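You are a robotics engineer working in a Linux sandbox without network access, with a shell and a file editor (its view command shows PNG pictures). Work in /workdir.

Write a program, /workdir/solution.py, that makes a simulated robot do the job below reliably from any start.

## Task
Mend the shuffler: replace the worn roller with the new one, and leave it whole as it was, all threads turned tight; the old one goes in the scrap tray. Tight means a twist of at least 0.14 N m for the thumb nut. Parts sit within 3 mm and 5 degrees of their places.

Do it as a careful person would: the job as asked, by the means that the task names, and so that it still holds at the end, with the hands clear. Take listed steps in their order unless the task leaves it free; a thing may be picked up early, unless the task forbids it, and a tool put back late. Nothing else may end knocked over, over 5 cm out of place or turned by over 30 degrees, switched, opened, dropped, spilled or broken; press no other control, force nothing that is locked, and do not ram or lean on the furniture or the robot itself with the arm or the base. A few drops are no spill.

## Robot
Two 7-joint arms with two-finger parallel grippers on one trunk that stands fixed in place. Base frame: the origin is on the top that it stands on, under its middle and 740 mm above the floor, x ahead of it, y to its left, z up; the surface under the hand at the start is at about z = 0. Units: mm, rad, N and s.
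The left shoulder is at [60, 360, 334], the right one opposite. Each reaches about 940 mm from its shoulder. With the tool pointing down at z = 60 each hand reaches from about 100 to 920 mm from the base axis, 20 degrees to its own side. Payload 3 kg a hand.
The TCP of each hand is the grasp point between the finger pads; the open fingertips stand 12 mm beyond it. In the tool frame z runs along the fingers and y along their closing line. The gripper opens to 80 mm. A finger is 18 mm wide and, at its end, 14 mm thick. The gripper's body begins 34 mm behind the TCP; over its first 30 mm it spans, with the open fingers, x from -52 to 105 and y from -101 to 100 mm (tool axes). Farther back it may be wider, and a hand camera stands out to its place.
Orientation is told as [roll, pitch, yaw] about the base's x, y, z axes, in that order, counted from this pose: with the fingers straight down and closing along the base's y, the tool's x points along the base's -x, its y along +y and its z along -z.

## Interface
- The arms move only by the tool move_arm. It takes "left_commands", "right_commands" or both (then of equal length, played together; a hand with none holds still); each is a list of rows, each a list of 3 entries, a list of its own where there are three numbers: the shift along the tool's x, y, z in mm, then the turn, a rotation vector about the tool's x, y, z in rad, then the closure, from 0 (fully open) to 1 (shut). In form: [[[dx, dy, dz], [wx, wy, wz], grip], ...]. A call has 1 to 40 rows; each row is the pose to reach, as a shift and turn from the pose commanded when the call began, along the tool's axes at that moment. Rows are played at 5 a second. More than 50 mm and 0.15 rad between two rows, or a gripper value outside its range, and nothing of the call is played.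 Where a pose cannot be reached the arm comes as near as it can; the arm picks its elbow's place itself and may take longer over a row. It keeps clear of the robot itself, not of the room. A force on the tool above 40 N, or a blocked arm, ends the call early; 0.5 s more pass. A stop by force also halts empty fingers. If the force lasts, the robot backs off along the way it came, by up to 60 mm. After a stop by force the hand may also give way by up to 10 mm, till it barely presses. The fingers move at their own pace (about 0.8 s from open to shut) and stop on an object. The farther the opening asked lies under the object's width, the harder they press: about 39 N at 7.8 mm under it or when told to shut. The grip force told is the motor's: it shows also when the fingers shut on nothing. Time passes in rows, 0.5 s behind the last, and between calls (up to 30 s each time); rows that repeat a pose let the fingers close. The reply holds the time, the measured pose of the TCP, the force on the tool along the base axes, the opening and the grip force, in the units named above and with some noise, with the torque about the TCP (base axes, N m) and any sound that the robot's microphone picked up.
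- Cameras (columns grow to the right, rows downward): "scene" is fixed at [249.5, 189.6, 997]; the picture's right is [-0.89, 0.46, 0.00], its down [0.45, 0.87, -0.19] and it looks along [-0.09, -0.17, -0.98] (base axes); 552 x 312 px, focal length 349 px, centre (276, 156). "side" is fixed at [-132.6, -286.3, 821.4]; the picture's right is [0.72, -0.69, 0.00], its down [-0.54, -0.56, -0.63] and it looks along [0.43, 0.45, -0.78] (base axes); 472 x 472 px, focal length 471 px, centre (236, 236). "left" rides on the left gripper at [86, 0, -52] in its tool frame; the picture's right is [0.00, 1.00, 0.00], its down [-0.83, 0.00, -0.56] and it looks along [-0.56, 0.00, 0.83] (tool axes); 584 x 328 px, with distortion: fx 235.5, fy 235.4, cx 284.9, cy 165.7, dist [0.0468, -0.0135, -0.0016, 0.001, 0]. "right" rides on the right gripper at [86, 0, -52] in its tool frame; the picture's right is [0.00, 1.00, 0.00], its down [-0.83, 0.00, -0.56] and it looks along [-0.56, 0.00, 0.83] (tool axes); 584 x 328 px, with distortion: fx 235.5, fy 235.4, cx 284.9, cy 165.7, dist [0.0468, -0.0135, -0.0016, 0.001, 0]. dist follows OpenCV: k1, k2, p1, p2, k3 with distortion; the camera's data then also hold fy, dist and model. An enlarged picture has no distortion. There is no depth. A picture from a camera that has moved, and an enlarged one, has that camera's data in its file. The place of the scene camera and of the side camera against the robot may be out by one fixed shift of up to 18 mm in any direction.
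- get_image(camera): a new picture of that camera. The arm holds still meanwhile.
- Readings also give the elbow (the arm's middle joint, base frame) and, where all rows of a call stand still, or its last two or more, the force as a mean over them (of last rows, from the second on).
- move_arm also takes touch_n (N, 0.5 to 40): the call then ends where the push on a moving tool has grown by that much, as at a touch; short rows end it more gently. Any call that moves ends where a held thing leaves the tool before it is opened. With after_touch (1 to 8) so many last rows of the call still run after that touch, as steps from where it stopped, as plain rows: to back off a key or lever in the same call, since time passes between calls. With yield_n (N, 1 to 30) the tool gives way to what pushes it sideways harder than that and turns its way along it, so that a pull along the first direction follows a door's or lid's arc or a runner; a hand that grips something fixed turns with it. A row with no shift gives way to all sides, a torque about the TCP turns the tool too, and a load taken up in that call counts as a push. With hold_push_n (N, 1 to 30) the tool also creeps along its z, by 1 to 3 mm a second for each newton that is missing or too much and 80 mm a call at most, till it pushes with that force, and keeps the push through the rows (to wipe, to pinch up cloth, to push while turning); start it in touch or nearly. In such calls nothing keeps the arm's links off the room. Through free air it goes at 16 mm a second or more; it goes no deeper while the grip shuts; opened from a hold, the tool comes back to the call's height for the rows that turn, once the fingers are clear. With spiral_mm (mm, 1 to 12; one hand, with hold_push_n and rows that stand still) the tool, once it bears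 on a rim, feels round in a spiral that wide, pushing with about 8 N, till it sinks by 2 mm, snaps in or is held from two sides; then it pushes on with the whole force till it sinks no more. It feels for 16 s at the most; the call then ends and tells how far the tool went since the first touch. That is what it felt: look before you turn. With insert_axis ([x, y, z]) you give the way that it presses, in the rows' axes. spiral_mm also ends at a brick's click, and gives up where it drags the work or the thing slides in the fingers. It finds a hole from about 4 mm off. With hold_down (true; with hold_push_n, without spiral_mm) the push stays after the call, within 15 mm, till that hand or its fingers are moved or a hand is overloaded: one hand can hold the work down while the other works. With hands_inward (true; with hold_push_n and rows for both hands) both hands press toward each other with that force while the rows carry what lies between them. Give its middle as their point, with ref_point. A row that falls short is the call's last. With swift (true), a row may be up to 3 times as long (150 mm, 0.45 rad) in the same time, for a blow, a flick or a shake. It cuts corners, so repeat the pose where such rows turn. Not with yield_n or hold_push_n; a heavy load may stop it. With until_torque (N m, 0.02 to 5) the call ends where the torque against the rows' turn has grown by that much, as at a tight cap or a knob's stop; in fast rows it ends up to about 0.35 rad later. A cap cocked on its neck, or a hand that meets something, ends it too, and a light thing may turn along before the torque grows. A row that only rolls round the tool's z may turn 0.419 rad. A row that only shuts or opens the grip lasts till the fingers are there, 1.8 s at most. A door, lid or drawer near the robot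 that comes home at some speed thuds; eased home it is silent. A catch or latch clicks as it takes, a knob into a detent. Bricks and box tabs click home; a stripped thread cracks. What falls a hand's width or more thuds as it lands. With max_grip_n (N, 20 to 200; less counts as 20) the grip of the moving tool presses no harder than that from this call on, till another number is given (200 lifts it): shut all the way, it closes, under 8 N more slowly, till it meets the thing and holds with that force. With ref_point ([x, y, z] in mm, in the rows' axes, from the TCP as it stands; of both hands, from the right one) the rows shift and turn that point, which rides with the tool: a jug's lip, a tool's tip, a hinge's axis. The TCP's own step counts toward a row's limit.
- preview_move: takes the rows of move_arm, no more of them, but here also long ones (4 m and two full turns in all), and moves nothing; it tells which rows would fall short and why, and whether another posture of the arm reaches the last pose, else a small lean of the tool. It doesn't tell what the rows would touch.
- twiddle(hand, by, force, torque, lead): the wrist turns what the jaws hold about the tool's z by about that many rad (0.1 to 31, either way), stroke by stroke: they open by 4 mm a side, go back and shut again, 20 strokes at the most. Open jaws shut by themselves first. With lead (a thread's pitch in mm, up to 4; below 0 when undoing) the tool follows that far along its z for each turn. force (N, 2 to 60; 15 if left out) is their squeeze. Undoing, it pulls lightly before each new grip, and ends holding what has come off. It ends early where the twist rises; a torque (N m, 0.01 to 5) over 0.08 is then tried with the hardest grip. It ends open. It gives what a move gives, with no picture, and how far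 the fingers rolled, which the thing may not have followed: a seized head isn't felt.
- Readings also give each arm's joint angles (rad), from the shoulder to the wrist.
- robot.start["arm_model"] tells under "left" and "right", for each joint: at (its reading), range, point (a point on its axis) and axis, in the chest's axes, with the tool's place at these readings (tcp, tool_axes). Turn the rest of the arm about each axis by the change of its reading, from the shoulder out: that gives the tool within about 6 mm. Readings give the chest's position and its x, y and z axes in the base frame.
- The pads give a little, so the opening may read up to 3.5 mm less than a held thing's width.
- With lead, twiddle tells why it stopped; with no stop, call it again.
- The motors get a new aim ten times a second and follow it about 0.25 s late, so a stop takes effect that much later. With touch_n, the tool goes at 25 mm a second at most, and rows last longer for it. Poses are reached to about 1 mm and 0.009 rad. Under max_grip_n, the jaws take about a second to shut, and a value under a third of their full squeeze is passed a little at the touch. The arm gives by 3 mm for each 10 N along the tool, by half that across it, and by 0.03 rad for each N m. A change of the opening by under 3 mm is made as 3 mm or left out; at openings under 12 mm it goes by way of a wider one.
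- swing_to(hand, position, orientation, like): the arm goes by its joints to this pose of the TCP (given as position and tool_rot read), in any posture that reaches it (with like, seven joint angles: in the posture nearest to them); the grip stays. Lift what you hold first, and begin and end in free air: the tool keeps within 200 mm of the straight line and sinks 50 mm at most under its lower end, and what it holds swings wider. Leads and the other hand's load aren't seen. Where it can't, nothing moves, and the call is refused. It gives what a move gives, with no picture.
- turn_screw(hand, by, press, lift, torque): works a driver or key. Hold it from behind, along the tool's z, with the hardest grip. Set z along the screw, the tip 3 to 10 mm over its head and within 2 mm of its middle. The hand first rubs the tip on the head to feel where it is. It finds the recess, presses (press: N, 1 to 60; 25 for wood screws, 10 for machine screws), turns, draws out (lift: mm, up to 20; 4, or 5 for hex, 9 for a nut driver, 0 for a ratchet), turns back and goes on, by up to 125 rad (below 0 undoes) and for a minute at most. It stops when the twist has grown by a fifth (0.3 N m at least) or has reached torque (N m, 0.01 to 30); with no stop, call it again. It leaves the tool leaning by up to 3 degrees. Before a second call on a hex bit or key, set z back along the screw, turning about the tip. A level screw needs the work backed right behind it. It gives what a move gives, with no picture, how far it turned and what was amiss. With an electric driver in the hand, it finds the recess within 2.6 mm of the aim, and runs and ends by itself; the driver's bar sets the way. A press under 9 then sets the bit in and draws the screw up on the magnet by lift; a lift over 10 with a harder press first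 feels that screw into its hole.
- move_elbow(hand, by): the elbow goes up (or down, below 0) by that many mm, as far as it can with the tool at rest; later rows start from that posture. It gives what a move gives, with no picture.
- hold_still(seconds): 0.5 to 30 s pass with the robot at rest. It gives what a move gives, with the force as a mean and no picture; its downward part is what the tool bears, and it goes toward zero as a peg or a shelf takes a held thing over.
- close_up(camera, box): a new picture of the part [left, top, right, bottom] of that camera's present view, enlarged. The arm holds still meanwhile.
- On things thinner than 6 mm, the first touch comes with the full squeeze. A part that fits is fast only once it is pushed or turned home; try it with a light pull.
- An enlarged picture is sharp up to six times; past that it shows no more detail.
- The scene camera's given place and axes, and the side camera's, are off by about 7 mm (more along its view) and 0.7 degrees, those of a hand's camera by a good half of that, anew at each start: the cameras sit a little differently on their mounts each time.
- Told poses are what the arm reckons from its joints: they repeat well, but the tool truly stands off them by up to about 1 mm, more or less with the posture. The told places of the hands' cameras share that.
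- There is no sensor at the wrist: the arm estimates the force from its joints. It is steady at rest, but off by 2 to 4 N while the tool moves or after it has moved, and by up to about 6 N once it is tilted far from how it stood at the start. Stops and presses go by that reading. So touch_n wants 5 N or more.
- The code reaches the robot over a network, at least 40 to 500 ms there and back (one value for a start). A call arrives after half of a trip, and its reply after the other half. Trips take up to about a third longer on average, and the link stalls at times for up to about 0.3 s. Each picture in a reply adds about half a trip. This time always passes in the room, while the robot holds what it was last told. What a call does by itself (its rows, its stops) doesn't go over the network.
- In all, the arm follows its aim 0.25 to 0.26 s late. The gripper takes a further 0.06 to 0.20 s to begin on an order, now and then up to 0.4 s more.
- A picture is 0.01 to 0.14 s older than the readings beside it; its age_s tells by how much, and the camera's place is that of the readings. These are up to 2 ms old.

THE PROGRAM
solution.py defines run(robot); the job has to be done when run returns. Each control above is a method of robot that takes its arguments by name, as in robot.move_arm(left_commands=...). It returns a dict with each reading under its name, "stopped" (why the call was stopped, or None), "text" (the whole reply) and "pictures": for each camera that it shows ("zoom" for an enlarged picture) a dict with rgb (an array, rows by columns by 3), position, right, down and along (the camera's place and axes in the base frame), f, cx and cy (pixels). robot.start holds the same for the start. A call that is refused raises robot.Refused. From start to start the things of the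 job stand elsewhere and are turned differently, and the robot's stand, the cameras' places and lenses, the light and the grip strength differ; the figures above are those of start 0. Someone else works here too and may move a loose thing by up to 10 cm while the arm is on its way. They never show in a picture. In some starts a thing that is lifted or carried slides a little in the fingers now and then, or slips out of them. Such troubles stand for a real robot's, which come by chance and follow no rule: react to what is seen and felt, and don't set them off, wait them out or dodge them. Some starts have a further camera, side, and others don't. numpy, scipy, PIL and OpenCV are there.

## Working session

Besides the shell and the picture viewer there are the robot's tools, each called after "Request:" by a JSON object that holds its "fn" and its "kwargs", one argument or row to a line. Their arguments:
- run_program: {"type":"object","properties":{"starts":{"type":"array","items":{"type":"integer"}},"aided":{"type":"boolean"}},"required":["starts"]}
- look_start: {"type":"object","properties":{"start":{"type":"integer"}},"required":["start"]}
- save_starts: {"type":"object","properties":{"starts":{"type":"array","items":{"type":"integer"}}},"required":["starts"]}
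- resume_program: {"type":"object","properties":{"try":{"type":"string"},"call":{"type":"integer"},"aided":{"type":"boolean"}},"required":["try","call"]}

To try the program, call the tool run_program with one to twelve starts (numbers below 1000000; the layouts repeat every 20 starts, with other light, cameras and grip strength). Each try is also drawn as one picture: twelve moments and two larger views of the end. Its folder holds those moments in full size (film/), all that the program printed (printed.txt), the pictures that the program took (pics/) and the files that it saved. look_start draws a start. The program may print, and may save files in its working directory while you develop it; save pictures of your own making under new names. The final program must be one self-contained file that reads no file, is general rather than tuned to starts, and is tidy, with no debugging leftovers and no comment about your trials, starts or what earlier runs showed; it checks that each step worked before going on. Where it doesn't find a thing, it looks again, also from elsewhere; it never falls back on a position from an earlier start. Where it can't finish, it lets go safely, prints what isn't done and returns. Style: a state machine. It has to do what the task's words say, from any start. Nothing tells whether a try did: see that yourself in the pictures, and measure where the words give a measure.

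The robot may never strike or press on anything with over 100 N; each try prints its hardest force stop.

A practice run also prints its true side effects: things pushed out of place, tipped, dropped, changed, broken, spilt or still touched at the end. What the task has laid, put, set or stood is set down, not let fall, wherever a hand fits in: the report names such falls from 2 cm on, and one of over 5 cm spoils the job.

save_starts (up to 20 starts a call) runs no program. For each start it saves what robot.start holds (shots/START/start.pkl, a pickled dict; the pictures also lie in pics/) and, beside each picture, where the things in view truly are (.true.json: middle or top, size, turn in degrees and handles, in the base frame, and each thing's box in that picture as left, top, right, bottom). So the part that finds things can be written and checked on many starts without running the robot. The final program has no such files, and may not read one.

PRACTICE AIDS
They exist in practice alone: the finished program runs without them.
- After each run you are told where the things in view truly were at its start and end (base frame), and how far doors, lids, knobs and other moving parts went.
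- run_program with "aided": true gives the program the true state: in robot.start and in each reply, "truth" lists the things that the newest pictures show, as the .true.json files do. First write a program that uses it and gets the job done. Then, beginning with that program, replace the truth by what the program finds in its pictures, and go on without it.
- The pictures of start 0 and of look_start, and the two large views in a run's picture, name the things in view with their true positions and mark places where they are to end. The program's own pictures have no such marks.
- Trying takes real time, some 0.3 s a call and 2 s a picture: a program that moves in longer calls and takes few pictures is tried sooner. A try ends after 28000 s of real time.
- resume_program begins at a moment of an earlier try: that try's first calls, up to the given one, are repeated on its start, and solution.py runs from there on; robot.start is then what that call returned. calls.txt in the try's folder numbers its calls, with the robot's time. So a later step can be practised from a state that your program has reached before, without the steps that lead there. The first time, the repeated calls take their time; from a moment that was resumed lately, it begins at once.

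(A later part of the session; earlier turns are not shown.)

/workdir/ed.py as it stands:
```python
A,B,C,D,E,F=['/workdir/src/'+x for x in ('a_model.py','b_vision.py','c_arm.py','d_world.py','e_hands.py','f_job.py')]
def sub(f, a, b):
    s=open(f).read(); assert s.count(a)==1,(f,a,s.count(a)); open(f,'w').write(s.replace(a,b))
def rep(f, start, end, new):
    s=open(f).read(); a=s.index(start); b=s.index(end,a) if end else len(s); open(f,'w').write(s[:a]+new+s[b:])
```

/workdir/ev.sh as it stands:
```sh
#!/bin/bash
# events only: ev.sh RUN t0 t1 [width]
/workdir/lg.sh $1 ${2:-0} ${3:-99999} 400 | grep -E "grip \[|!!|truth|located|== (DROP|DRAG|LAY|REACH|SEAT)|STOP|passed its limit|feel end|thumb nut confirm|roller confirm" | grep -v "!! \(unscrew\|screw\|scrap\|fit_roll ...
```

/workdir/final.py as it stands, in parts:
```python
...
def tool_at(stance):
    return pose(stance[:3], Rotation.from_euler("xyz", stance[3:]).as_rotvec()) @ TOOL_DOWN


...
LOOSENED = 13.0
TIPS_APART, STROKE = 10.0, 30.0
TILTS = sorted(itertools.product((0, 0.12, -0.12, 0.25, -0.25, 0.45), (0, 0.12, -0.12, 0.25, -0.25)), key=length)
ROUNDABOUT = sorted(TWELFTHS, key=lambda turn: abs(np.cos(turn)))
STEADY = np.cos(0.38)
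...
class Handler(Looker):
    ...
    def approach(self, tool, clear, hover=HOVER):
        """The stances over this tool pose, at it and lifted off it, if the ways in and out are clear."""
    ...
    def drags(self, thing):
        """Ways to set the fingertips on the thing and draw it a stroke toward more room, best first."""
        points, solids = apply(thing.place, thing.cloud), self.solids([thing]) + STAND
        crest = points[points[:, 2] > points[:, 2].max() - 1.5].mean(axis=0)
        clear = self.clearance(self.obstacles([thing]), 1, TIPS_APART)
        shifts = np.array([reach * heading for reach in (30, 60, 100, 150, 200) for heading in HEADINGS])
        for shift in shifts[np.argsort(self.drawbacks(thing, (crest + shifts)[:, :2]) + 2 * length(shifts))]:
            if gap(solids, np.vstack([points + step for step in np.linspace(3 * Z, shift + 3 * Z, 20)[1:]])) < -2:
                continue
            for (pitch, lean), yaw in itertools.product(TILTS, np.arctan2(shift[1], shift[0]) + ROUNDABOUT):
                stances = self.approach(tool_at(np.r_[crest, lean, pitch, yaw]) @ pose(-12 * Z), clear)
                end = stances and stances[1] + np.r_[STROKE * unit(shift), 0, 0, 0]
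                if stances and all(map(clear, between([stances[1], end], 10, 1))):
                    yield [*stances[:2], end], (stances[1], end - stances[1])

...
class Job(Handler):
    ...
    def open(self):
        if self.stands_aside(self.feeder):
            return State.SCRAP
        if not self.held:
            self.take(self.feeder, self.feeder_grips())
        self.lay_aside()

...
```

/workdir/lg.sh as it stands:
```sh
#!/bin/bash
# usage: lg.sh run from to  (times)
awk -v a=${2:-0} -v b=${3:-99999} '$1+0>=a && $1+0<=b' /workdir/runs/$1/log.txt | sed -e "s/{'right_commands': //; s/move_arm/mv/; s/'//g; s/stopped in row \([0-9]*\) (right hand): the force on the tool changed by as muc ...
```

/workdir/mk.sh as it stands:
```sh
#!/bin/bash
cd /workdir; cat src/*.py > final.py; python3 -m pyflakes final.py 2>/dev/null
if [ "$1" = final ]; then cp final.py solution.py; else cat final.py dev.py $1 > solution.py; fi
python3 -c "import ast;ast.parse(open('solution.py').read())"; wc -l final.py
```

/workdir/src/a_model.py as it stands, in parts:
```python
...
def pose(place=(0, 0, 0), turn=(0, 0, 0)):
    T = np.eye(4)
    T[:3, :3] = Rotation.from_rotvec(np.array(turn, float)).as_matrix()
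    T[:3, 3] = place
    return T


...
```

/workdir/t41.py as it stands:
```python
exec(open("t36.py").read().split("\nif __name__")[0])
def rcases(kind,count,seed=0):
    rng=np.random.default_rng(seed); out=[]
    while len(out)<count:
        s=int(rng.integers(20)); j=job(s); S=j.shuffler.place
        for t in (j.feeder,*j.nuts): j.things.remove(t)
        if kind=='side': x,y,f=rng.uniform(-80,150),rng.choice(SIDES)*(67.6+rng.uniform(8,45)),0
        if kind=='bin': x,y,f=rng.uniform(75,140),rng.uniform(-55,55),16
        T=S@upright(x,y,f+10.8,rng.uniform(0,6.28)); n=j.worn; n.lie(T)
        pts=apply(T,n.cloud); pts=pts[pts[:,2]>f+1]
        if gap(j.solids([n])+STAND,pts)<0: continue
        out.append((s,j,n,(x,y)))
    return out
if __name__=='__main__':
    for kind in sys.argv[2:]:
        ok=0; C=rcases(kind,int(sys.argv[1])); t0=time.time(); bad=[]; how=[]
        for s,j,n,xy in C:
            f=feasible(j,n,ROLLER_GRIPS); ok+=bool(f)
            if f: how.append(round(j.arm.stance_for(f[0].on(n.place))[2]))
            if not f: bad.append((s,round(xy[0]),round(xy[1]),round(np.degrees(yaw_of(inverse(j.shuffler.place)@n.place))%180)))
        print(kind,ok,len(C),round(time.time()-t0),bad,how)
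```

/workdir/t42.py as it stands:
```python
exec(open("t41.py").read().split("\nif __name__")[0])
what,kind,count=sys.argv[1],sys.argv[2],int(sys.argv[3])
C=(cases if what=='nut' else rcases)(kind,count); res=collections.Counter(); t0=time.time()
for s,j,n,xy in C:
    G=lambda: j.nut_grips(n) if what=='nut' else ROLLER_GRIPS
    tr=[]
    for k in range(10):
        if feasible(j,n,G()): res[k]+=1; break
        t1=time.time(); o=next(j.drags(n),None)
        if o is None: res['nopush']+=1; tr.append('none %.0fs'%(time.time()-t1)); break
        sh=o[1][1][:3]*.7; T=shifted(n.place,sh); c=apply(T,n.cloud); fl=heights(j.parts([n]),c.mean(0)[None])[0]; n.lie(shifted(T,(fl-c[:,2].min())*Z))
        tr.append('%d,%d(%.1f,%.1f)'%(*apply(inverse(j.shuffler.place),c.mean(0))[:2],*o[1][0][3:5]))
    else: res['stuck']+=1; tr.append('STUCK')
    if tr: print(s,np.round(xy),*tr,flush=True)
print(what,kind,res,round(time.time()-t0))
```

Request:
{"fn": "run_program", "kwargs": {
  "starts": [400022,400023,400026,400029,400034,400035,400027,400036],
  "aided": true
}}

```text
start 400022: the program ran to its end; ended at 1641 s after 731 calls; force stops 0; side effects: none; picture: runs/033_start400022/film.png
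truly, at the start (base frame, mm): card shuffler middle [389.0, 54.0, 46.0], turned -114.0 degrees; card feeder middle [408.0, 96.0, 90.0], turned -114.0 degrees; feed roller middle [418.0, 119.0, 69.0], turned -114.0 degrees; new roller middle [391.0, 243.0, 19.0], turned -103.0 degrees; thumb nut middle [355.0, 121.0, 91.0], turned -114.0 degrees; thumb nut middle [461.0, 73.0, 91.0], turned -114.0 degrees; worn roller middle [398.0, 73.0, 69.0], turned -114.0 degrees; scrap tray top [305.0, -200.0, 4.0], turned -90.0 degrees; leaflet middle [660.0, -31.0, 133.0], turned -90.0 degrees; roller rest middle [391.0, 244.0, 11.0], turned -103.0 degrees; scrap tray middle [305.0, -200.0, 13.0], turned -90.0 degrees
truly, at the end (base frame, mm): card shuffler middle [387.0, 53.0, 46.0], turned -114.0 degrees; card feeder middle [406.0, 95.0, 90.0], turned -114.0 degrees; feed roller middle [415.0, 119.0, 69.0], turned -114.0 degrees; new roller middle [395.0, 74.0, 69.0], turned -114.0 degrees; thumb nut middle [352.0, 119.0, 91.0], turned -113.0 degrees; thumb nut middle [459.0, 73.0, 91.0], turned -83.0 degrees; worn roller middle [303.0, -200.0, 15.0], turned 99.0 degrees; scrap tray top [306.0, -200.0, 4.0], turned -90.0 degrees; scrap tray middle [306.0, -200.0, 13.0], turned -90.0 degrees; leaflet middle [660.0, -31.0, 133.0], turned -90.0 degrees
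While taking off the thumb nuts: the thumb nut slipped out of the fingers.
While taking off the thumb nuts: a thumb nut does not stand upright yet.
While screwing the thumb nuts tight: the thumb nut slipped out of the fingers.
While screwing the thumb nuts tight: a thumb nut had to be set upright.
While screwing the thumb nuts tight: the thumb nut slipped out of the fingers.
The shuffler is mended.

start 400023: the program ran to its end; ended at 1967 s after 1169 calls; force stops 0; side effects: none; picture: runs/033_start400023/film.png
truly, at the start (base frame, mm): card shuffler middle [228.0, 97.0, 46.0], turned -141.0 degrees; card feeder middle [264.0, 126.0, 90.0], turned -141.0 degrees; feed roller middle [283.0, 142.0, 69.0], turned -141.0 degrees; new roller middle [216.0, 288.0, 19.0], turned -70.0 degrees; thumb nut middle [228.0, 172.0, 91.0], turned -141.0 degrees; thumb nut middle [301.0, 82.0, 91.0], turned -141.0 degrees; worn roller middle [244.0, 111.0, 69.0], turned -141.0 degrees; scrap tray top [255.0, -200.0, 4.0], turned -90.0 degrees; leaflet middle [598.0, 137.0, 133.0], turned -92.0 degrees; roller rest middle [216.0, 289.0, 11.0], turned -70.0 degrees
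truly, at the end (base frame, mm): card shuffler middle [226.0, 93.0, 46.0], turned -143.0 degrees; card feeder middle [262.0, 122.0, 90.0], turned -143.0 degrees; feed roller middle [283.0, 137.0, 69.0], turned -143.0 degrees; new roller middle [243.0, 107.0, 69.0], turned 37.0 degrees; thumb nut middle [228.0, 168.0, 91.0], turned 101.0 degrees; thumb nut middle [298.0, 76.0, 91.0], turned 107.0 degrees; worn roller middle [254.0, -183.0, 15.0], turned 133.0 degrees; scrap tray top [254.0, -200.0, 4.0], turned -90.0 degrees; scrap tray middle [254.0, -200.0, 13.0], turned -90.0 degrees
While putting the worn roller in the scrap tray: the worn roller slipped out of the fingers.
While fitting the new roller: the new roller has to be taken another way.
While fitting the new roller: the new roller slipped out of the fingers.
While screwing the thumb nuts tight: the thumb nut slipped out of the fingers.
While screwing the thumb nuts tight: the thumb nut slipped out of the fingers.
While screwing the thumb nuts tight: a thumb nut does not stand upright yet.
While screwing the thumb nuts tight: a thumb nut had to be set upright.
While screwing the thumb nuts tight: the thumb nut does not lie as it did.
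While screwing the thumb nuts tight: a thumb nut does not stand upright yet.
While screwing the thumb nuts tight: a thumb nut had to be set upright.
The shuffler is mended.

start 400026: the program ran to its end; ended at 1657 s after 677 calls; force stops 0; side effects: none; picture: runs/033_start400026/film.png
truly, at the start (base frame, mm): card shuffler middle [236.0, 104.0, 46.0], turned -94.0 degrees; card feeder middle [239.0, 150.0, 90.0], turned -94.0 degrees; feed roller middle [241.0, 175.0, 69.0], turned -94.0 degrees; new roller middle [253.0, 306.0, 19.0], turned -73.0 degrees; thumb nut middle [181.0, 155.0, 91.0], turned -94.0 degrees; thumb nut middle [297.0, 146.0, 91.0], turned -94.0 degrees; worn roller middle [237.0, 125.0, 69.0], turned -94.0 degrees; scrap tray top [205.0, -200.0, 4.0], turned -90.0 degrees; leaflet middle [479.0, 87.0, 133.0], turned -94.0 degrees; roller rest middle [253.0, 306.0, 11.0], turned -73.0 degrees
truly, at the end (base frame, mm): card shuffler middle [234.0, 102.0, 46.0], turned -93.0 degrees; card feeder middle [238.0, 149.0, 90.0], turned -94.0 degrees; feed roller middle [239.0, 174.0, 69.0], turned -93.0 degrees; new roller middle [236.0, 125.0, 69.0], turned -93.0 degrees; thumb nut middle [179.0, 153.0, 91.0], turned -133.0 degrees; thumb nut middle [295.0, 146.0, 91.0], turned -30.0 degrees; worn roller middle [202.0, -186.0, 15.0], turned -39.0 degrees; scrap tray top [205.0, -200.0, 4.0], turned -90.0 degrees; leaflet middle [479.0, 87.0, 133.0], turned -94.0 degrees; scrap tray middle [205.0, -200.0, 13.0], turned -90.0 degrees
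While taking off the thumb nuts: the thumb nut slipped out of the fingers.
While taking off the thumb nuts: there is no clear way there.
While taking off the thumb nuts: there is no clear way there.
While putting the card feeder back: the card feeder is not where it was.
The shuffler is mended.

start 400029: the program ran to its end; ended at 2448 s after 985 calls; force stops 0; side effects: none; picture: runs/033_start400029/film.png
truly, at the start (base frame, mm): card shuffler middle [388.0, 4.0, 46.0], turned -121.0 degrees; card feeder middle [412.0, 44.0, 90.0], turned -121.0 degrees; feed roller middle [425.0, 65.0, 69.0], turned -121.0 degrees; new roller middle [312.0, 256.0, 19.0], turned -83.0 degrees; thumb nut middle [363.0, 75.0, 91.0], turned -121.0 degrees; thumb nut middle [462.0, 14.0, 91.0], turned -121.0 degrees; worn roller middle [399.0, 23.0, 69.0], turned -121.0 degrees; scrap tray top [305.0, -250.0, 4.0], turned -90.0 degrees; leaflet middle [638.0, 34.0, 133.0], turned -96.0 degrees; roller rest middle [312.0, 257.0, 11.0], turned -83.0 degrees; scrap tray middle [305.0, -250.0, 13.0], turned -90.0 degrees
truly, at the end (base frame, mm): card shuffler middle [386.0, 3.0, 46.0], turned -119.0 degrees; card feeder middle [410.0, 43.0, 90.0], turned -119.0 degrees; feed roller middle [421.0, 65.0, 69.0], turned -119.0 degrees; new roller middle [397.0, 22.0, 69.0], turned 61.0 degrees; thumb nut middle [358.0, 72.0, 91.0], turned 110.0 degrees; thumb nut middle [460.0, 15.0, 91.0], turned -79.0 degrees; worn roller middle [298.0, -251.0, 15.0], turned 1.0 degrees; scrap tray top [305.0, -250.0, 4.0], turned -90.0 degrees; scrap tray middle [305.0, -250.0, 13.0], turned -90.0 degrees; leaflet middle [638.0, 34.0, 133.0], turned -96.0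 degrees
While taking off the thumb nuts: the thumb nut slipped out of the fingers.
While taking off the thumb nuts: the thumb nut slipped out of the fingers.
While taking off the thumb nuts: a thumb nut does not stand upright yet.
While putting the worn roller in the scrap tray: the worn roller slipped out of the fingers.
While putting the worn roller in the scrap tray: there is no clear way there.
While putting the worn roller in the scrap tray: there is no clear way there.
While putting the worn roller in the scrap tray: there is no clear way there.
While putting the worn roller in the scrap tray: there is no clear way there.
While putting the worn roller in the scrap tray: there is no clear way there.
While putting the worn roller in the scrap tray: the worn roller is not where it was.
While fitting the new roller: the new roller slipped out of the fingers.
The shuffler is mended.

start 400034: the program ran to its end; ended at 1259 s after 429 calls; force stops 0; side effects: none; picture: runs/033_start400034/film.png
truly, at the start (base frame, mm): card shuffler middle [349.0, 133.0, 46.0], turned -109.0 degrees; card feeder middle [365.0, 176.0, 90.0], turned -109.0 degrees; feed roller middle [373.0, 200.0, 69.0], turned -109.0 degrees; new roller middle [375.0, 320.0, 19.0], turned -110.0 degrees; thumb nut middle [310.0, 196.0, 91.0], turned -109.0 degrees; thumb nut middle [420.0, 158.0, 91.0], turned -109.0 degrees; worn roller middle [356.0, 153.0, 69.0], turned -109.0 degrees; scrap tray top [305.0, -150.0, 4.0], turned -90.0 degrees; leaflet middle [602.0, 237.0, 133.0], turned -101.0 degrees; roller rest middle [375.0, 321.0, 11.0], turned -110.0 degrees
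truly, at the end (base frame, mm): card shuffler middle [337.0, 127.0, 46.0], turned -112.0 degrees; card feeder middle [355.0, 170.0, 90.0], turned -112.0 degrees; feed roller middle [364.0, 193.0, 69.0], turned -112.0 degrees; new roller middle [345.0, 148.0, 69.0], turned -112.0 degrees; thumb nut middle [301.0, 192.0, 91.0], turned 161.0 degrees; thumb nut middle [408.0, 149.0, 91.0], turned 132.0 degrees; worn roller middle [304.0, -149.0, 15.0], turned -117.0 degrees; scrap tray top [305.0, -150.0, 4.0], turned -90.0 degrees; scrap tray middle [305.0, -150.0, 13.0], turned -90.0 degrees
The shuffler is mended.

start 400035: the program ran to its end; ended at 950 s after 353 calls; force stops 0; side effects: none; picture: runs/033_start400035/film.png
truly, at the start (base frame, mm): card shuffler middle [328.0, 75.0, 46.0], turned -73.0 degrees; card feeder middle [314.0, 119.0, 90.0], turned -73.0 degrees; feed roller middle [307.0, 143.0, 69.0], turned -73.0 degrees; new roller middle [193.0, 294.0, 19.0], turned -92.0 degrees; thumb nut middle [259.0, 103.0, 91.0], turned -73.0 degrees; thumb nut middle [370.0, 137.0, 91.0], turned -73.0 degrees; worn roller middle [321.0, 96.0, 69.0], turned -73.0 degrees; scrap tray top [305.0, -150.0, 4.0], turned -90.0 degrees; leaflet middle [586.0, 136.0, 133.0], turned -97.0 degrees; roller rest middle [193.0, 294.0, 11.0], turned -92.0 degrees
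truly, at the end (base frame, mm): card shuffler middle [324.0, 72.0, 46.0], turned -71.0 degrees; card feeder middle [310.0, 115.0, 90.0], turned -71.0 degrees; feed roller middle [301.0, 139.0, 69.0], turned -71.0 degrees; new roller middle [193.0, 294.0, 19.0], turned -92.0 degrees; thumb nut middle [201.0, 22.0, 12.0], turned 69.0 degrees; thumb nut middle [394.0, 1.0, 26.0], turned -50.0 degrees; worn roller middle [317.0, 92.0, 69.0], turned -71.0 degrees; scrap tray top [305.0, -150.0, 4.0], turned -90.0 degrees; scrap tray middle [305.0, -150.0, 13.0], turned -90.0 degrees; leaflet middle [586.0, 136.0, 133.0], turned -97.0 degrees
While taking off the thumb nuts: the thumb nut slipped out of the fingers.
While taking off the thumb nuts: there is no clear way there.
While taking off the thumb nuts: there is no clear way there.
While taking off the thumb nuts: there is no clear way there.
While taking off the thumb nuts: there is no clear way there.
While taking off the thumb nuts: there is no clear way there.
While taking off the thumb nuts: there is no clear way there.
While taking off the thumb nuts: there is no clear way there.
While taking off the thumb nuts: there is no clear way there.
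While taking off the thumb nuts: there is no clear way there.
While taking off the thumb nuts: there is no clear way there.
While taking off the thumb nuts: there is no clear way there.
While taking off the thumb nuts: there is no clear way there.
While taking off the thumb nuts: there is no clear way there.
While taking off the thumb nuts: there is no clear way there.
While taking off the thumb nuts: there is no clear way there.
Not done: taking off the thumb nuts; taking off the card feeder; putting the worn roller in the scrap tray; fitting the new roller; putting the card feeder back; screwing the thumb nuts tight; checking the work.

start 400027: the program ran to its end; ended at 1670 s after 669 calls; force stops 0; side effects: none; picture: runs/033_start400027/film.png
truly, at the start (base frame, mm): card shuffler middle [293.0, 104.0, 46.0], turned -68.0 degrees; card feeder middle [275.0, 147.0, 90.0], turned -68.0 degrees; feed roller middle [266.0, 171.0, 69.0], turned -68.0 degrees; new roller middle [107.0, 204.0, 19.0], turned -78.0 degrees; thumb nut middle [221.0, 126.0, 91.0], turned -68.0 degrees; thumb nut middle [329.0, 169.0, 91.0], turned -68.0 degrees; worn roller middle [285.0, 124.0, 69.0], turned -68.0 degrees; scrap tray top [255.0, -150.0, 4.0], turned -90.0 degrees; leaflet middle [516.0, 84.0, 133.0], turned -89.0 degrees; scrap tray middle [255.0, -150.0, 13.0], turned -90.0 degrees
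truly, at the end (base frame, mm): card shuffler middle [289.0, 98.0, 46.0], turned -65.0 degrees; card feeder middle [270.0, 140.0, 90.0], turned -65.0 degrees; feed roller middle [258.0, 163.0, 69.0], turned -65.0 degrees; new roller middle [279.0, 118.0, 69.0], turned 115.0 degrees; thumb nut middle [216.0, 116.0, 91.0], turned -122.0 degrees; thumb nut middle [321.0, 165.0, 91.0], turned 42.0 degrees; worn roller middle [254.0, -151.0, 15.0], turned 24.0 degrees; scrap tray top [255.0, -150.0, 4.0], turned -90.0 degrees; leaflet middle [516.0, 84.0, 133.0], turned -89.0 degrees; scrap tray middle [255.0, -150.0, 13.0], turned -90.0 degrees
While taking off the thumb nuts: the thumb nut slipped out of the fingers.
While taking off the thumb nuts: there is no clear way there.
While taking off the thumb nuts: there is no clear way there.
While putting the worn roller in the scrap tray: the worn roller slipped out of the fingers.
While fitting the new roller: the new roller slipped out of the fingers.
The shuffler is mended.

start 400036: the program ran to its end; ended at 2054 s after 1256 calls; force stops 0; side effects: none; picture: runs/033_start400036/film.png
truly, at the start (base frame, mm): card shuffler middle [402.0, 170.0, 46.0], turned -117.0 degrees; card feeder middle [423.0, 211.0, 90.0], turned -117.0 degrees; feed roller middle [435.0, 234.0, 69.0], turned -117.0 degrees; new roller middle [171.0, 269.0, 19.0], turned -67.0 degrees; thumb nut middle [372.0, 238.0, 91.0], turned -117.0 degrees; thumb nut middle [475.0, 186.0, 91.0], turned -117.0 degrees; worn roller middle [412.0, 189.0, 69.0], turned -117.0 degrees; scrap tray top [305.0, -100.0, 4.0], turned -90.0 degrees; leaflet middle [645.0, 264.0, 133.0], turned -91.0 degrees; scrap tray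 middle [305.0, -100.0, 13.0], turned -90.0 degrees
truly, at the end (base frame, mm): card shuffler middle [401.0, 170.0, 46.0], turned -117.0 degrees; card feeder middle [423.0, 210.0, 90.0], turned -117.0 degrees; feed roller middle [434.0, 233.0, 69.0], turned -117.0 degrees; new roller middle [411.0, 189.0, 69.0], turned -117.0 degrees; thumb nut middle [371.0, 238.0, 91.0], turned -133.0 degrees; thumb nut middle [474.0, 185.0, 91.0], turned 83.0 degrees; worn roller middle [305.0, -99.0, 15.0], turned -110.0 degrees; scrap tray top [305.0, -100.0, 4.0], turned -90.0 degrees; scrap tray middle [305.0, -100.0, 13.0], turned -90.0 degrees
While taking off the thumb nuts: the thumb nut slipped out of the fingers.
While taking off the thumb nuts: a thumb nut does not stand upright yet.
While taking off the card feeder: the card feeder slipped out of the fingers.
While fitting the new roller: the arm stopped on its way: the arm fell short.
While screwing the thumb nuts tight: the thumb nut slipped out of the fingers.
While screwing the thumb nuts tight: a thumb nut does not stand upright yet.
While screwing the thumb nuts tight: the thumb nut has turned in the fingers.
While screwing the thumb nuts tight: a thumb nut does not stand upright yet.
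While screwing the thumb nuts tight: a thumb nut had to be set upright.
While screwing the thumb nuts tight: the thumb nut slipped out of the fingers.
While screwing the thumb nuts tight: a thumb nut does not stand upright yet.
While screwing the thumb nuts tight: a thumb nut had to be set upright.
The shuffler is mended.
```

```bash
cd /workdir; ./ev.sh 033_start400035 0 1600 190 | grep -E "INJ|located|DRAG|limit|!! drag|grip|truth" | head -40; for r in 400026 400029 400027; do echo == $r; ./ev.sh 033_start$r 0 2600 170 | grep -E "INJ|located|DRAG|limit|!! drag" | head -24; done
```

```text
 12.8 truth card feeder [314, 119, 90] -73/0; new roller [193, 294, 19] -92/11; thumb nut [259, 103, 91] -73/0; thumb nut [370, 137, 91] -73/0; worn roller [321, 96, 69] -73/9; scrap tray [3
 17.7 truth roller rest [193, 294, 11] -92/0
 68.5 grip [ 0. 0. 23.8 0. -0. 180. ] 38 [0. 0. 0.]
 139.5 keys [stopped, text, t, chest position, chest axes, fingers rolled, strokes, truth, pictures]
 247.8 truth card feeder [310, 115, 90] -71/0; thumb nut [255, 97, 123] -60/0; thumb nut [364, 135, 91] -71/0; worn roller [317, 92, 69] -71/11
 249.9 truth thumb nut [255, 97, 124] -60/0
 261.9 truth thumb nut [200, 21, 56] 69/2
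 271.7 truth thumb nut [201, 22, 12] 69/0
 292.3 grip [ 0. 0. 23.8 0. -0. 180. ] 38 [0. 0. 0.]
 477.3 truth thumb nut [364, 135, 125] 101/0
 485.9 !! INJECTED DROP at [405.5, 6.5, 141.0] row 12
 489.5 truth thumb nut [394, 1, 26] -50/73
 521.1 located thumb nut [404. 7.6 23. -79.4 0. 129. ] None centre [394.9 0.2 25.1] tilt 79
 567.2 == DRAG thumb nut
 574.9 !! drag NoWay(there is no clear way there)
 595.1 == DRAG thumb nut
 603.1 !! drag NoWay(there is no clear way there)
 622.3 == DRAG thumb nut
 630.6 !! drag NoWay(there is no clear way there)
 649.5 == DRAG thumb nut
 658.1 !! drag NoWay(there is no clear way there)
 677.6 == DRAG thumb nut
 685.9 !! drag NoWay(there is no clear way there)
 706.5 == DRAG thumb nut
 714.8 !! drag NoWay(there is no clear way there)
 735.2 == DRAG thumb nut
 743.7 !! drag NoWay(there is no clear way there)
 765.1 == DRAG thumb nut
 773.1 !! drag NoWay(there is no clear way there)
 793.7 == DRAG thumb nut
 801.4 !! drag NoWay(there is no clear way there)
 823.4 == DRAG thumb nut
 831.2 !! drag NoWay(there is no clear way there)
 853.5 == DRAG thumb nut
 861.5 !! drag NoWay(there is no clear way there)
 883.9 == DRAG thumb nut
 892.0 !! drag NoWay(there is no clear way there)
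 908.4 == DRAG thumb nut
 915.9 !! drag NoWay(there is no clear way there)
 934.5 == DRAG thumb nut
== 400026
 283.7 !! INJECTED DROP at [273.8, -2.6, 159.1] row 17
 340.5 located thumb nut [260.1 20. 18.9 -14. 0. 45.1] None centre [258. 22. 30.5] tilt 14
 377.4 == DRAG thumb nut
 436.7 located thumb nut [241.8 40.9 17.2 -5.6 0. 18. ] None centre [241.5 42. 29.1] tilt 5
== 400029
 303.2 !! INJECTED DROP at [259.0, 61.4, 122.2] row 25
 358.2 located thumb nut [ 203.4 117. 6.3 -74.5 -0. -133.8] None centre [211.7 109.1 9.5] tilt 74
 457.0 located thumb nut [ 264.6 55. 23.3 -178.5 0. 114.4] None centre [264.3 54.9 11.4] tilt 178
 525.6 located thumb nut [228.7 103.6 7.2 -76.3 0. 115.6] None centre [218.2 98.6 10. ] tilt 76
 961.8 !! INJECTED DROP at [356.0, -91.9, 116.0] row 5
 1004.9 located worn roller [367.9 -57. 26.6 0.1 0. 77.1] None centre [367.9 -57. 26.6] tilt 0
 1076.0 == DRAG worn roller
 1181.7 located worn roller [356.7 -51.3 26.2 2.2 0. 73.9] None centre [356.7 -51.2 26.2] tilt 2
 1223.9 == DRAG worn roller
 1294.2 located worn roller [342.2 -41.2 26.2 0.7 0. 72.8] None centre [342.2 -41.2 26.2] tilt 0
 1337.3 == DRAG worn roller
 1396.7 located worn roller [329.3 -32.4 26.3 -0.2 0. 70.7] None centre [329.4 -32.4 26.3] tilt 0
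 1432.4 == DRAG worn roller
 1491.8 located worn roller [310.7 -21.5 26.2 -0.8 0. 71.6] None centre [310.7 -21.5 26.2] tilt 0
 1672.1 !! INJECTED DROP at [331.4, 201.8, 90.7] row 0
 1735.3 located new roller [310.9 255.2 19. 0. 0. -83. ] 19.0 centre [310.9 255.1 19. ] tilt 0
== 400027
 520.7 !! INJECTED DROP at [354.4, 14.5, 114.9] row 12
 573.2 located thumb nut [347.8 43.6 17.2 -10.1 0. 27.9] None centre [346.8 45.5 29. ] tilt 10
 607.9 == DRAG thumb nut
 670.7 located thumb nut [327.4 35.4 16.8 -6.5 0. 83.5] None centre [326.1 35.5 28.6] tilt 6
 823.9 !! INJECTED DROP at [261.8, -63.5, 97.5] row 19
 855.5 located worn roller [248. -44.8 11. 0. 0. 49.3] 11.0 centre [248. -44.8 11. ] tilt 0
 995.7 !! INJECTED DROP at [153.1, 140.5, 171.8] row 5
 1029.0 located new roller [160.6 134. 11. 0. 0. -80.2] 11.0 centre [160.6 134. 11. ] tilt 0
```

```bash
cd /workdir; cp -r src old/src_033; (timeout 550 python3 t42.py nut bin 24 > /tmp/a0.txt 2>&1 &) ; sleep 20; python3 - <<'E'
from ed import *
sub(E,'''            for (pitch, lean), yaw in itertools.product(TILTS, np.arctan2(shift[1], shift[0]) + ROUNDABOUT):
                stances = self.approach(tool_at(np.r_[crest, lean, pitch, yaw]) @ pose(-12 * Z), clear)
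''','''            for tip, (pitch, lean), yaw in itertools.product((0, 11, -11), TILTS, np.arctan2(shift[1], shift[0]) + ROUNDABOUT):
                stances = self.approach(tool_at(np.r_[crest, lean, pitch, yaw]) @ pose((0, tip, -12)), clear)
''')
E
./mk.sh; timeout 520 python3 t42.py nut bin 24 > /tmp/a1.txt 2>&1; cut -c1-200 /tmp/a0.txt; cut -c1-200 /tmp/a1.txt
```

```text
1858 final.py
12 [136.  35.] none 4s
1 [110. -22.] 102,-36(0.1,-0.0) 101,-15(0.1,-0.0) 101,5(0.1,-0.0) 100,26(0.1,-0.0) 111,8(0.0,-0.0) 93,18(-0.1,-0.0) 111,8(0.0,-0.0) 93,18(-0.1,-0.0) 111,8(0.0,-0.0) 93,18(-0.1,-0.0) STUCK
7 [117.  21.] 112,4(0.0,-0.0)
13 [96. 10.] 95,-7(0.0,-0.0) 102,-27(0.0,-0.0) 98,-48(0.0,-0.0)
0 [129.  32.] 131,10(-0.1,0.1)
11 [ 88. -45.] 95,-60(0.0,0.1)
17 [119. -33.] 114,-57(0.0,-0.0)
16 [107.   3.] 112,-16(0.0,-0.0) 111,-37(0.0,-0.0) 121,-56(0.0,-0.0)
1 [123.  23.] 102,29(-0.1,-0.0) 120,19(0.0,-0.0) 102,29(-0.1,-0.0) 120,19(0.0,-0.0) 102,29(-0.1,-0.0) 120,19(0.0,-0.0) 102,29(-0.1,-0.0) 120,19(0.0,-0.0) 102,29(-0.1,-0.0) 120,19(0.0,-0.0) STUCK
3 [122.  47.] none 4s
4 [90. 33.] 96,10(-0.1,-0.0) 104,-9(0.1,0.0) 112,-28(0.0,-0.0) 110,-49(0.0,-0.0)
19 [110.  -6.] 107,-31(0.0,-0.0) 106,-52(0.0,-0.0)
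17 [79. 38.] none 3s
15 [91. 43.] 99,21(-0.1,0.1) 104,1(0.0,-0.0) 98,-18(0.0,-0.0) 92,-39(0.0,-0.0) 86,-59(0.0,-0.0)
2 [94.  9.] 90,-7(0.1,-0.0) 98,-26(0.1,0.0) 96,-47(0.0,-0.0)
15 [111. -23.] 107,-39(0.0,-0.0) 101,-59(0.0,-0.0)
1 [114.  38.] none 3s
nut bin Counter({0: 7, 'nopush': 4, 1: 4, 3: 3, 'stuck': 2, 2: 2, 4: 1, 5: 1}) 429
12 [136.  35.] none 12s
1 [110. -22.] 102,-36(0.1,-0.0) 91,-54(-0.1,0.1) 102,-36(-0.2,-0.0) 91,-54(-0.1,0.1) 102,-36(-0.2,-0.0) 91,-54(-0.1,0.1) 102,-36(-0.2,-0.0) 91,-54(-0.1,0.1) 102,-36(-0.2,-0.0) 91,-54(-0.1,0.1) STUCK
7 [117.  21.] 112,4(0.0,-0.0)
13 [96. 10.] 95,-7(0.0,-0.0) 102,-27(0.0,-0.0) 98,-48(0.0,-0.0)
0 [129.  32.] 131,10(-0.1,0.1)
11 [ 88. -45.] 95,-60(0.0,0.1)
17 [119. -33.] 114,-57(0.0,-0.0)
16 [107.   3.] 112,-16(0.0,-0.0) 111,-37(0.0,-0.0) 121,-56(0.0,-0.0)
1 [123.  23.] 102,29(-0.1,-0.0) 120,19(0.0,-0.0) 102,29(-0.1,-0.0) 120,19(0.0,-0.0) 102,29(-0.1,-0.0) 120,19(0.0,-0.0) 102,29(-0.1,-0.0) 120,19(0.0,-0.0) 102,29(-0.1,-0.0) 120,19(0.0,-0.0) STUCK
3 [122.  47.] 118,21(0.1,-0.0) 104,5(0.0,-0.0) 112,-13(0.0,-0.0) 109,-34(0.0,0.0) 116,-54(0.0,-0.0)
4 [90. 33.] 96,10(-0.1,-0.0) 104,-9(0.1,0.0) 112,-28(0.0,-0.0) 110,-49(0.0,-0.0)
19 [110.  -6.] 107,-31(0.0,-0.0) 106,-52(0.0,-0.0)
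17 [79. 38.] 88,14(-0.1,-0.0) 96,-5(0.1,-0.0) 93,-26(0.0,-0.0) 90,-46(0.0,-0.0)
15 [91. 43.] 99,21(-0.1,0.1) 104,1(0.0,-0.0) 98,-18(0.0,-0.0) 92,-39(0.0,-0.0) 86,-59(0.0,-0.0)
2 [94.  9.] 90,-7(0.1,-0.0) 98,-26(0.1,0.0) 96,-47(0.0,-0.0)
15 [111. -23.] 107,-39(0.0,-0.0) 101,-59(0.0,-0.0)
1 [114.  38.] 117,14(0.1,-0.0)
nut bin Counter({0: 7, 1: 5, 3: 3, 'stuck': 2, 5: 2, 4: 2, 2: 2, 'nopush': 1}) 496
```

```bash
cd /workdir; python3 - <<'E'
from ed import *
rep(E,'''            for tip, (pitch, lean), yaw in''','''                end = stances and''','''            yaws = np.arctan2(shift[1], shift[0]) + ROUNDABOUT
            for tip, (pitch, lean), yaw in itertools.product(TIP_POINTS, TILTS, yaws):
                stances = self.approach(tool_at(np.r_[crest, lean, pitch, yaw]) @ pose(-tip), clear)
''')
sub(E,'TIPS_APART, STROKE = 10.0, 30.0\n','TIPS_APART, STROKE = 10.0, 30.0\nTIP_POINTS = np.array([(x, y, 12) for x in (0, 6, -6) for y in (0, 11, -11)])\n')
E
./mk.sh; grep -h "twiddle" runs/033_*/log.txt | grep "by: 31\|'by': 31" | grep STOP | sed -e 's/.*q56 [^]]*\]//' | cut -c1-420 | sed 's/[0-9.]\+/N/g' | sort | uniq -c; grep -h "twiddle" runs/033_start400034/log.txt | tail -3 | cut -c1-900; grep -h -i -E "sound|heard|crack|thud|click" runs/033_*/log.txt | sed -e 's/.*>> //' | cut -c1-150 | sed 's/[0-9.]\+/N/g' | sort | uniq -c | head
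```

```text
1860 final.py
     14  >> fingers rolled: N | strokes: N | stopped: the twist at the wrist rose to the torque asked for STOP the twist at the wrist rose to the torque asked for
 1132.7    #399 twiddle {'hand': 'right', 'by': 31, 'lead': 1.0, 'force': 20, 'torque': 0.22} -> [408.5, 148.8, 107.6] [0.002, 0.01, -1.271] F [0.0, 0.0, -1.2] w 32.8 0.0 q56 [0.3, 0.7] >> fingers rolled: 17.104 | strokes: 6 
 1193.8    #402 twiddle {'hand': 'right', 'by': 31, 'lead': 1.0, 'force': 20, 'torque': 0.22} -> [408.4, 149.1, 104.8] [0.0, 0.009, -1.286] F [0.0, -0.6, -1.1] w 33.1 0.1 q56 [0.3, 0.7] >> fingers rolled: 15.708 | strokes: 6 
 1229.3    #405 twiddle {'hand': 'right', 'by': 31, 'lead': 1.0, 'force': 20, 'torque': 0.22} -> [408.1, 148.7, 103.7] [-0.002, 0.005, 0.7] F [0.3, 0.1, -0.2] w 33.8 0.2 q56 [-0.1, 0.7] >> fingers rolled: 5.236 | strokes: 4 | stopped: the twist at the wrist rose to the torque asked for STOP the twist at the wrist rose to the torque asked for
```

View /workdir/runs/033_start400034/film.png

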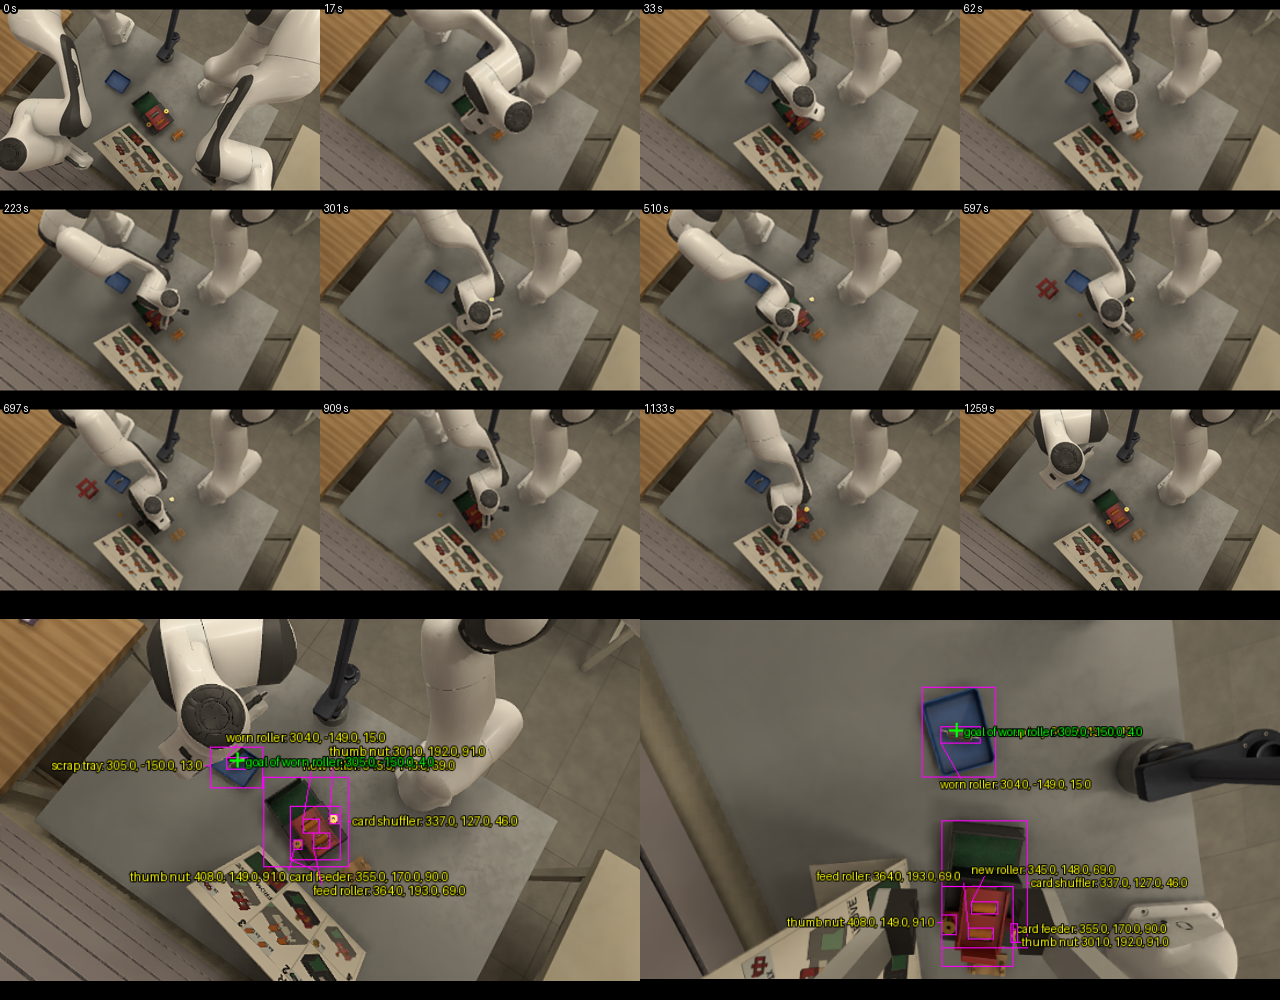

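```bash
cd /workdir; cat > x4.py <<'E'
def run(robot):
    def truth():
        o = robot.close_up(camera='right', box=[100, 0, 480, 328])
        return [(t['name'][-8:], [round(v, 1) for v in t['centre']], t['yaw']) for t in o.get('truth', []) if t['name'] in ('thumb nut', 'card feeder')]
    r = robot.move_arm(right_commands=[[[0, 0, 0], [0, 0, 0], 1]] * 3)
    r = robot.hold_still(seconds=1); base = r['right_torque'][2]
    print('shut', r['right_grip_width'], r['right_gripper_force'], r['right_torque'], truth())
    for way, n in ((1, 9), (-1, 22)):
        for k in range(n):
            robot.move_arm(right_commands=[[[0, 0, 0], [0, 0, way * 0.012], 1]] * 2)
            r = robot.hold_still(seconds=0.5)
            print(way, k, r['right_tool_rot'][2], 'tz %.2f' % (r['right_torque'][2] - base), truth() if k % 3 == 2 else '')
E
./mk.sh x4.py
```

```text
1860 final.py
```

Request:
{"fn": "resume_program", "kwargs": {
  "try": "033_start400034",
  "call": 405,
  "aided": true
}}

```text
start 400034: the program ran to its end; ended at 1296 s after 75 calls; force stops 0; side effects: cs nut1 is still touched; picture: runs/034_start400034/film.png
truly, at the start (base frame, mm): card shuffler middle [349.0, 133.0, 46.0], turned -109.0 degrees; card feeder middle [365.0, 176.0, 90.0], turned -109.0 degrees; feed roller middle [373.0, 200.0, 69.0], turned -109.0 degrees; new roller middle [375.0, 320.0, 19.0], turned -110.0 degrees; thumb nut middle [310.0, 196.0, 91.0], turned -109.0 degrees; thumb nut middle [420.0, 158.0, 91.0], turned -109.0 degrees; worn roller middle [356.0, 153.0, 69.0], turned -109.0 degrees; scrap tray top [305.0, -150.0, 4.0], turned -90.0 degrees; leaflet middle [602.0, 237.0, 133.0], turned -101.0 degrees; roller rest middle [375.0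, 321.0, 11.0], turned -110.0 degrees
truly, at the end (base frame, mm): card shuffler middle [337.0, 127.0, 46.0], turned -112.0 degrees; card feeder middle [355.0, 170.0, 90.0], turned -112.0 degrees; feed roller middle [364.0, 193.0, 69.0], turned -112.0 degrees; new roller middle [345.0, 148.0, 69.0], turned -112.0 degrees; thumb nut middle [301.0, 192.0, 91.0], turned 161.0 degrees; thumb nut middle [408.0, 149.0, 91.0], turned 139.0 degrees; worn roller middle [304.0, -149.0, 15.0], turned -117.0 degrees; scrap tray top [305.0, -150.0, 4.0], turned -90.0 degrees; roller rest middle [375.0, 321.0, 11.0], turned -110.0 degrees; leaflet middle [602.0, 237.0, 133.0], turned -101.0 degrees; scrap tray middle [305.0, -150.0, 13.0], turned -90.0 degrees
shut 20.5 43.9 [0.36, 0.25, 0.47] [('d feeder', [355.0, 170.0, 90.0], -112.0), ('humb nut', [301.0, 192.0, 91.0], 161.0), ('humb nut', [408.0, 149.0, 91.0], 131.0)]
1 0 0.698 tz -0.20 
1 1 0.684 tz 0.07 
1 2 0.672 tz -0.18 [('d feeder', [355.0, 170.0, 90.0], -112.0), ('humb nut', [301.0, 192.0, 91.0], 161.0), ('humb nut', [408.0, 149.0, 91.0], 130.0)]
1 3 0.658 tz -0.11 
1 4 0.646 tz 0.01 
1 5 0.639 tz -0.15 [('d feeder', [355.0, 170.0, 90.0], -112.0), ('humb nut', [301.0, 192.0, 91.0], 161.0), ('humb nut', [408.0, 149.0, 91.0], 128.0)]
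1 6 0.626 tz -0.17 
1 7 0.614 tz 0.13 
1 8 0.602 tz -0.08 [('d feeder', [355.0, 170.0, 90.0], -112.0), ('humb nut', [301.0, 192.0, 91.0], 161.0), ('humb nut', [408.0, 149.0, 91.0], 126.0)]
-1 0 0.606 tz -0.15 
-1 1 0.616 tz -0.23 
-1 2 0.628 tz -0.10 [('d feeder', [355.0, 170.0, 90.0], -112.0), ('humb nut', [301.0, 192.0, 91.0], 161.0), ('humb nut', [408.0, 149.0, 91.0], 127.0)]
-1 3 0.639 tz -0.33 
-1 4 0.655 tz -0.35 
-1 5 0.661 tz -0.36 [('d feeder', [355.0, 170.0, 90.0], -112.0), ('humb nut', [301.0, 192.0, 91.0], 161.0), ('humb nut', [408.0, 149.0, 91.0], 127.0)]
-1 6 0.677 tz -0.50 
-1 7 0.686 tz -0.26 
-1 8 0.704 tz -0.55 [('d feeder', [355.0, 170.0, 90.0], -112.0), ('humb nut', [301.0, 192.0, 91.0], 161.0), ('humb nut', [408.0, 149.0, 91.0], 129.0)]
-1 9 0.709 tz -0.50 
-1 10 0.724 tz -0.25 
-1 11 0.74 tz -0.20 [('d feeder', [355.0, 170.0, 90.0], -112.0), ('humb nut', [301.0, 192.0, 91.0], 161.0), ('humb nut', [408.0, 149.0, 91.0], 131.0)]
-1 12 0.745 tz -0.40 
-1 13 0.763 tz -0.20 
-1 14 0.771 tz -0.20 [('d feeder', [355.0, 170.0, 90.0], -112.0), ('humb nut', [301.0, 192.0, 91.0], 161.0), ('humb nut', [408.0, 149.0, 91.0], 133.0)]
-1 15 0.787 tz -0.26 
-1 16 0.797 tz -0.13 
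-1 17 0.808 tz -0.38 [('d feeder', [355.0, 170.0, 90.0], -112.0), ('humb nut', [301.0, 192.0, 91.0], 161.0), ('humb nut', [408.0, 149.0, 91.0], 135.0)]
-1 18 0.822 tz -0.20 
-1 19 0.834 tz -0.28 
-1 20 0.845 tz -0.34 [('d feeder', [355.0, 170.0, 90.0], -112.0), ('humb nut', [301.0, 192.0, 91.0], 161.0), ('humb nut', [408.0, 149.0, 91.0], 138.0)]
-1 21 0.862 tz -0.16
```

```bash
cd /workdir; cat > x4.py <<'E'
def run(robot):
    def truth():
        o = robot.close_up(camera='right', box=[100, 0, 480, 328])
        return [t['yaw'] for t in o.get('truth', []) if t['name'] in ('thumb nut', 'card feeder')]
    out = []
    def sweep(tag, way, n, g, step=0.012):
        tz = []
        for k in range(n):
            r = robot.move_arm(right_commands=[[[0, 0, 0], [0, 0, way * step], g]] * 4)
            tz.append(r['right_torque'][2]); out.append((tag, way, r['right_tool_rot'][2], *r['right_torque'], *r['right_ft_force']))
            if r['stopped'] or 'crack' in r['text']: print(r['stopped'], r['text'][-200:])
        print(tag, way, 'yaw', r['right_tool_rot'][2], 'tz mean %.3f sd %.3f' % (np.mean(tz), np.std(tz)), truth())
    for k in range(2):
        sweep('open', 1, 25, 0.55); sweep('open', -1, 25, 0.55)
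    print(robot.hold_still(seconds=2)['text'])
    robot.move_arm(right_commands=[[[0, 0, 0], [0, 0, 0], 1]] * 3)
    for k in range(8): sweep('shut', 1, 20, 1)
    for k in range(14): sweep('shut', -1, 20, 1)
    _pickle.dump(out, open('tz.pkl', 'wb'))
E
./mk.sh x4.py
```

```text
1860 final.py
```

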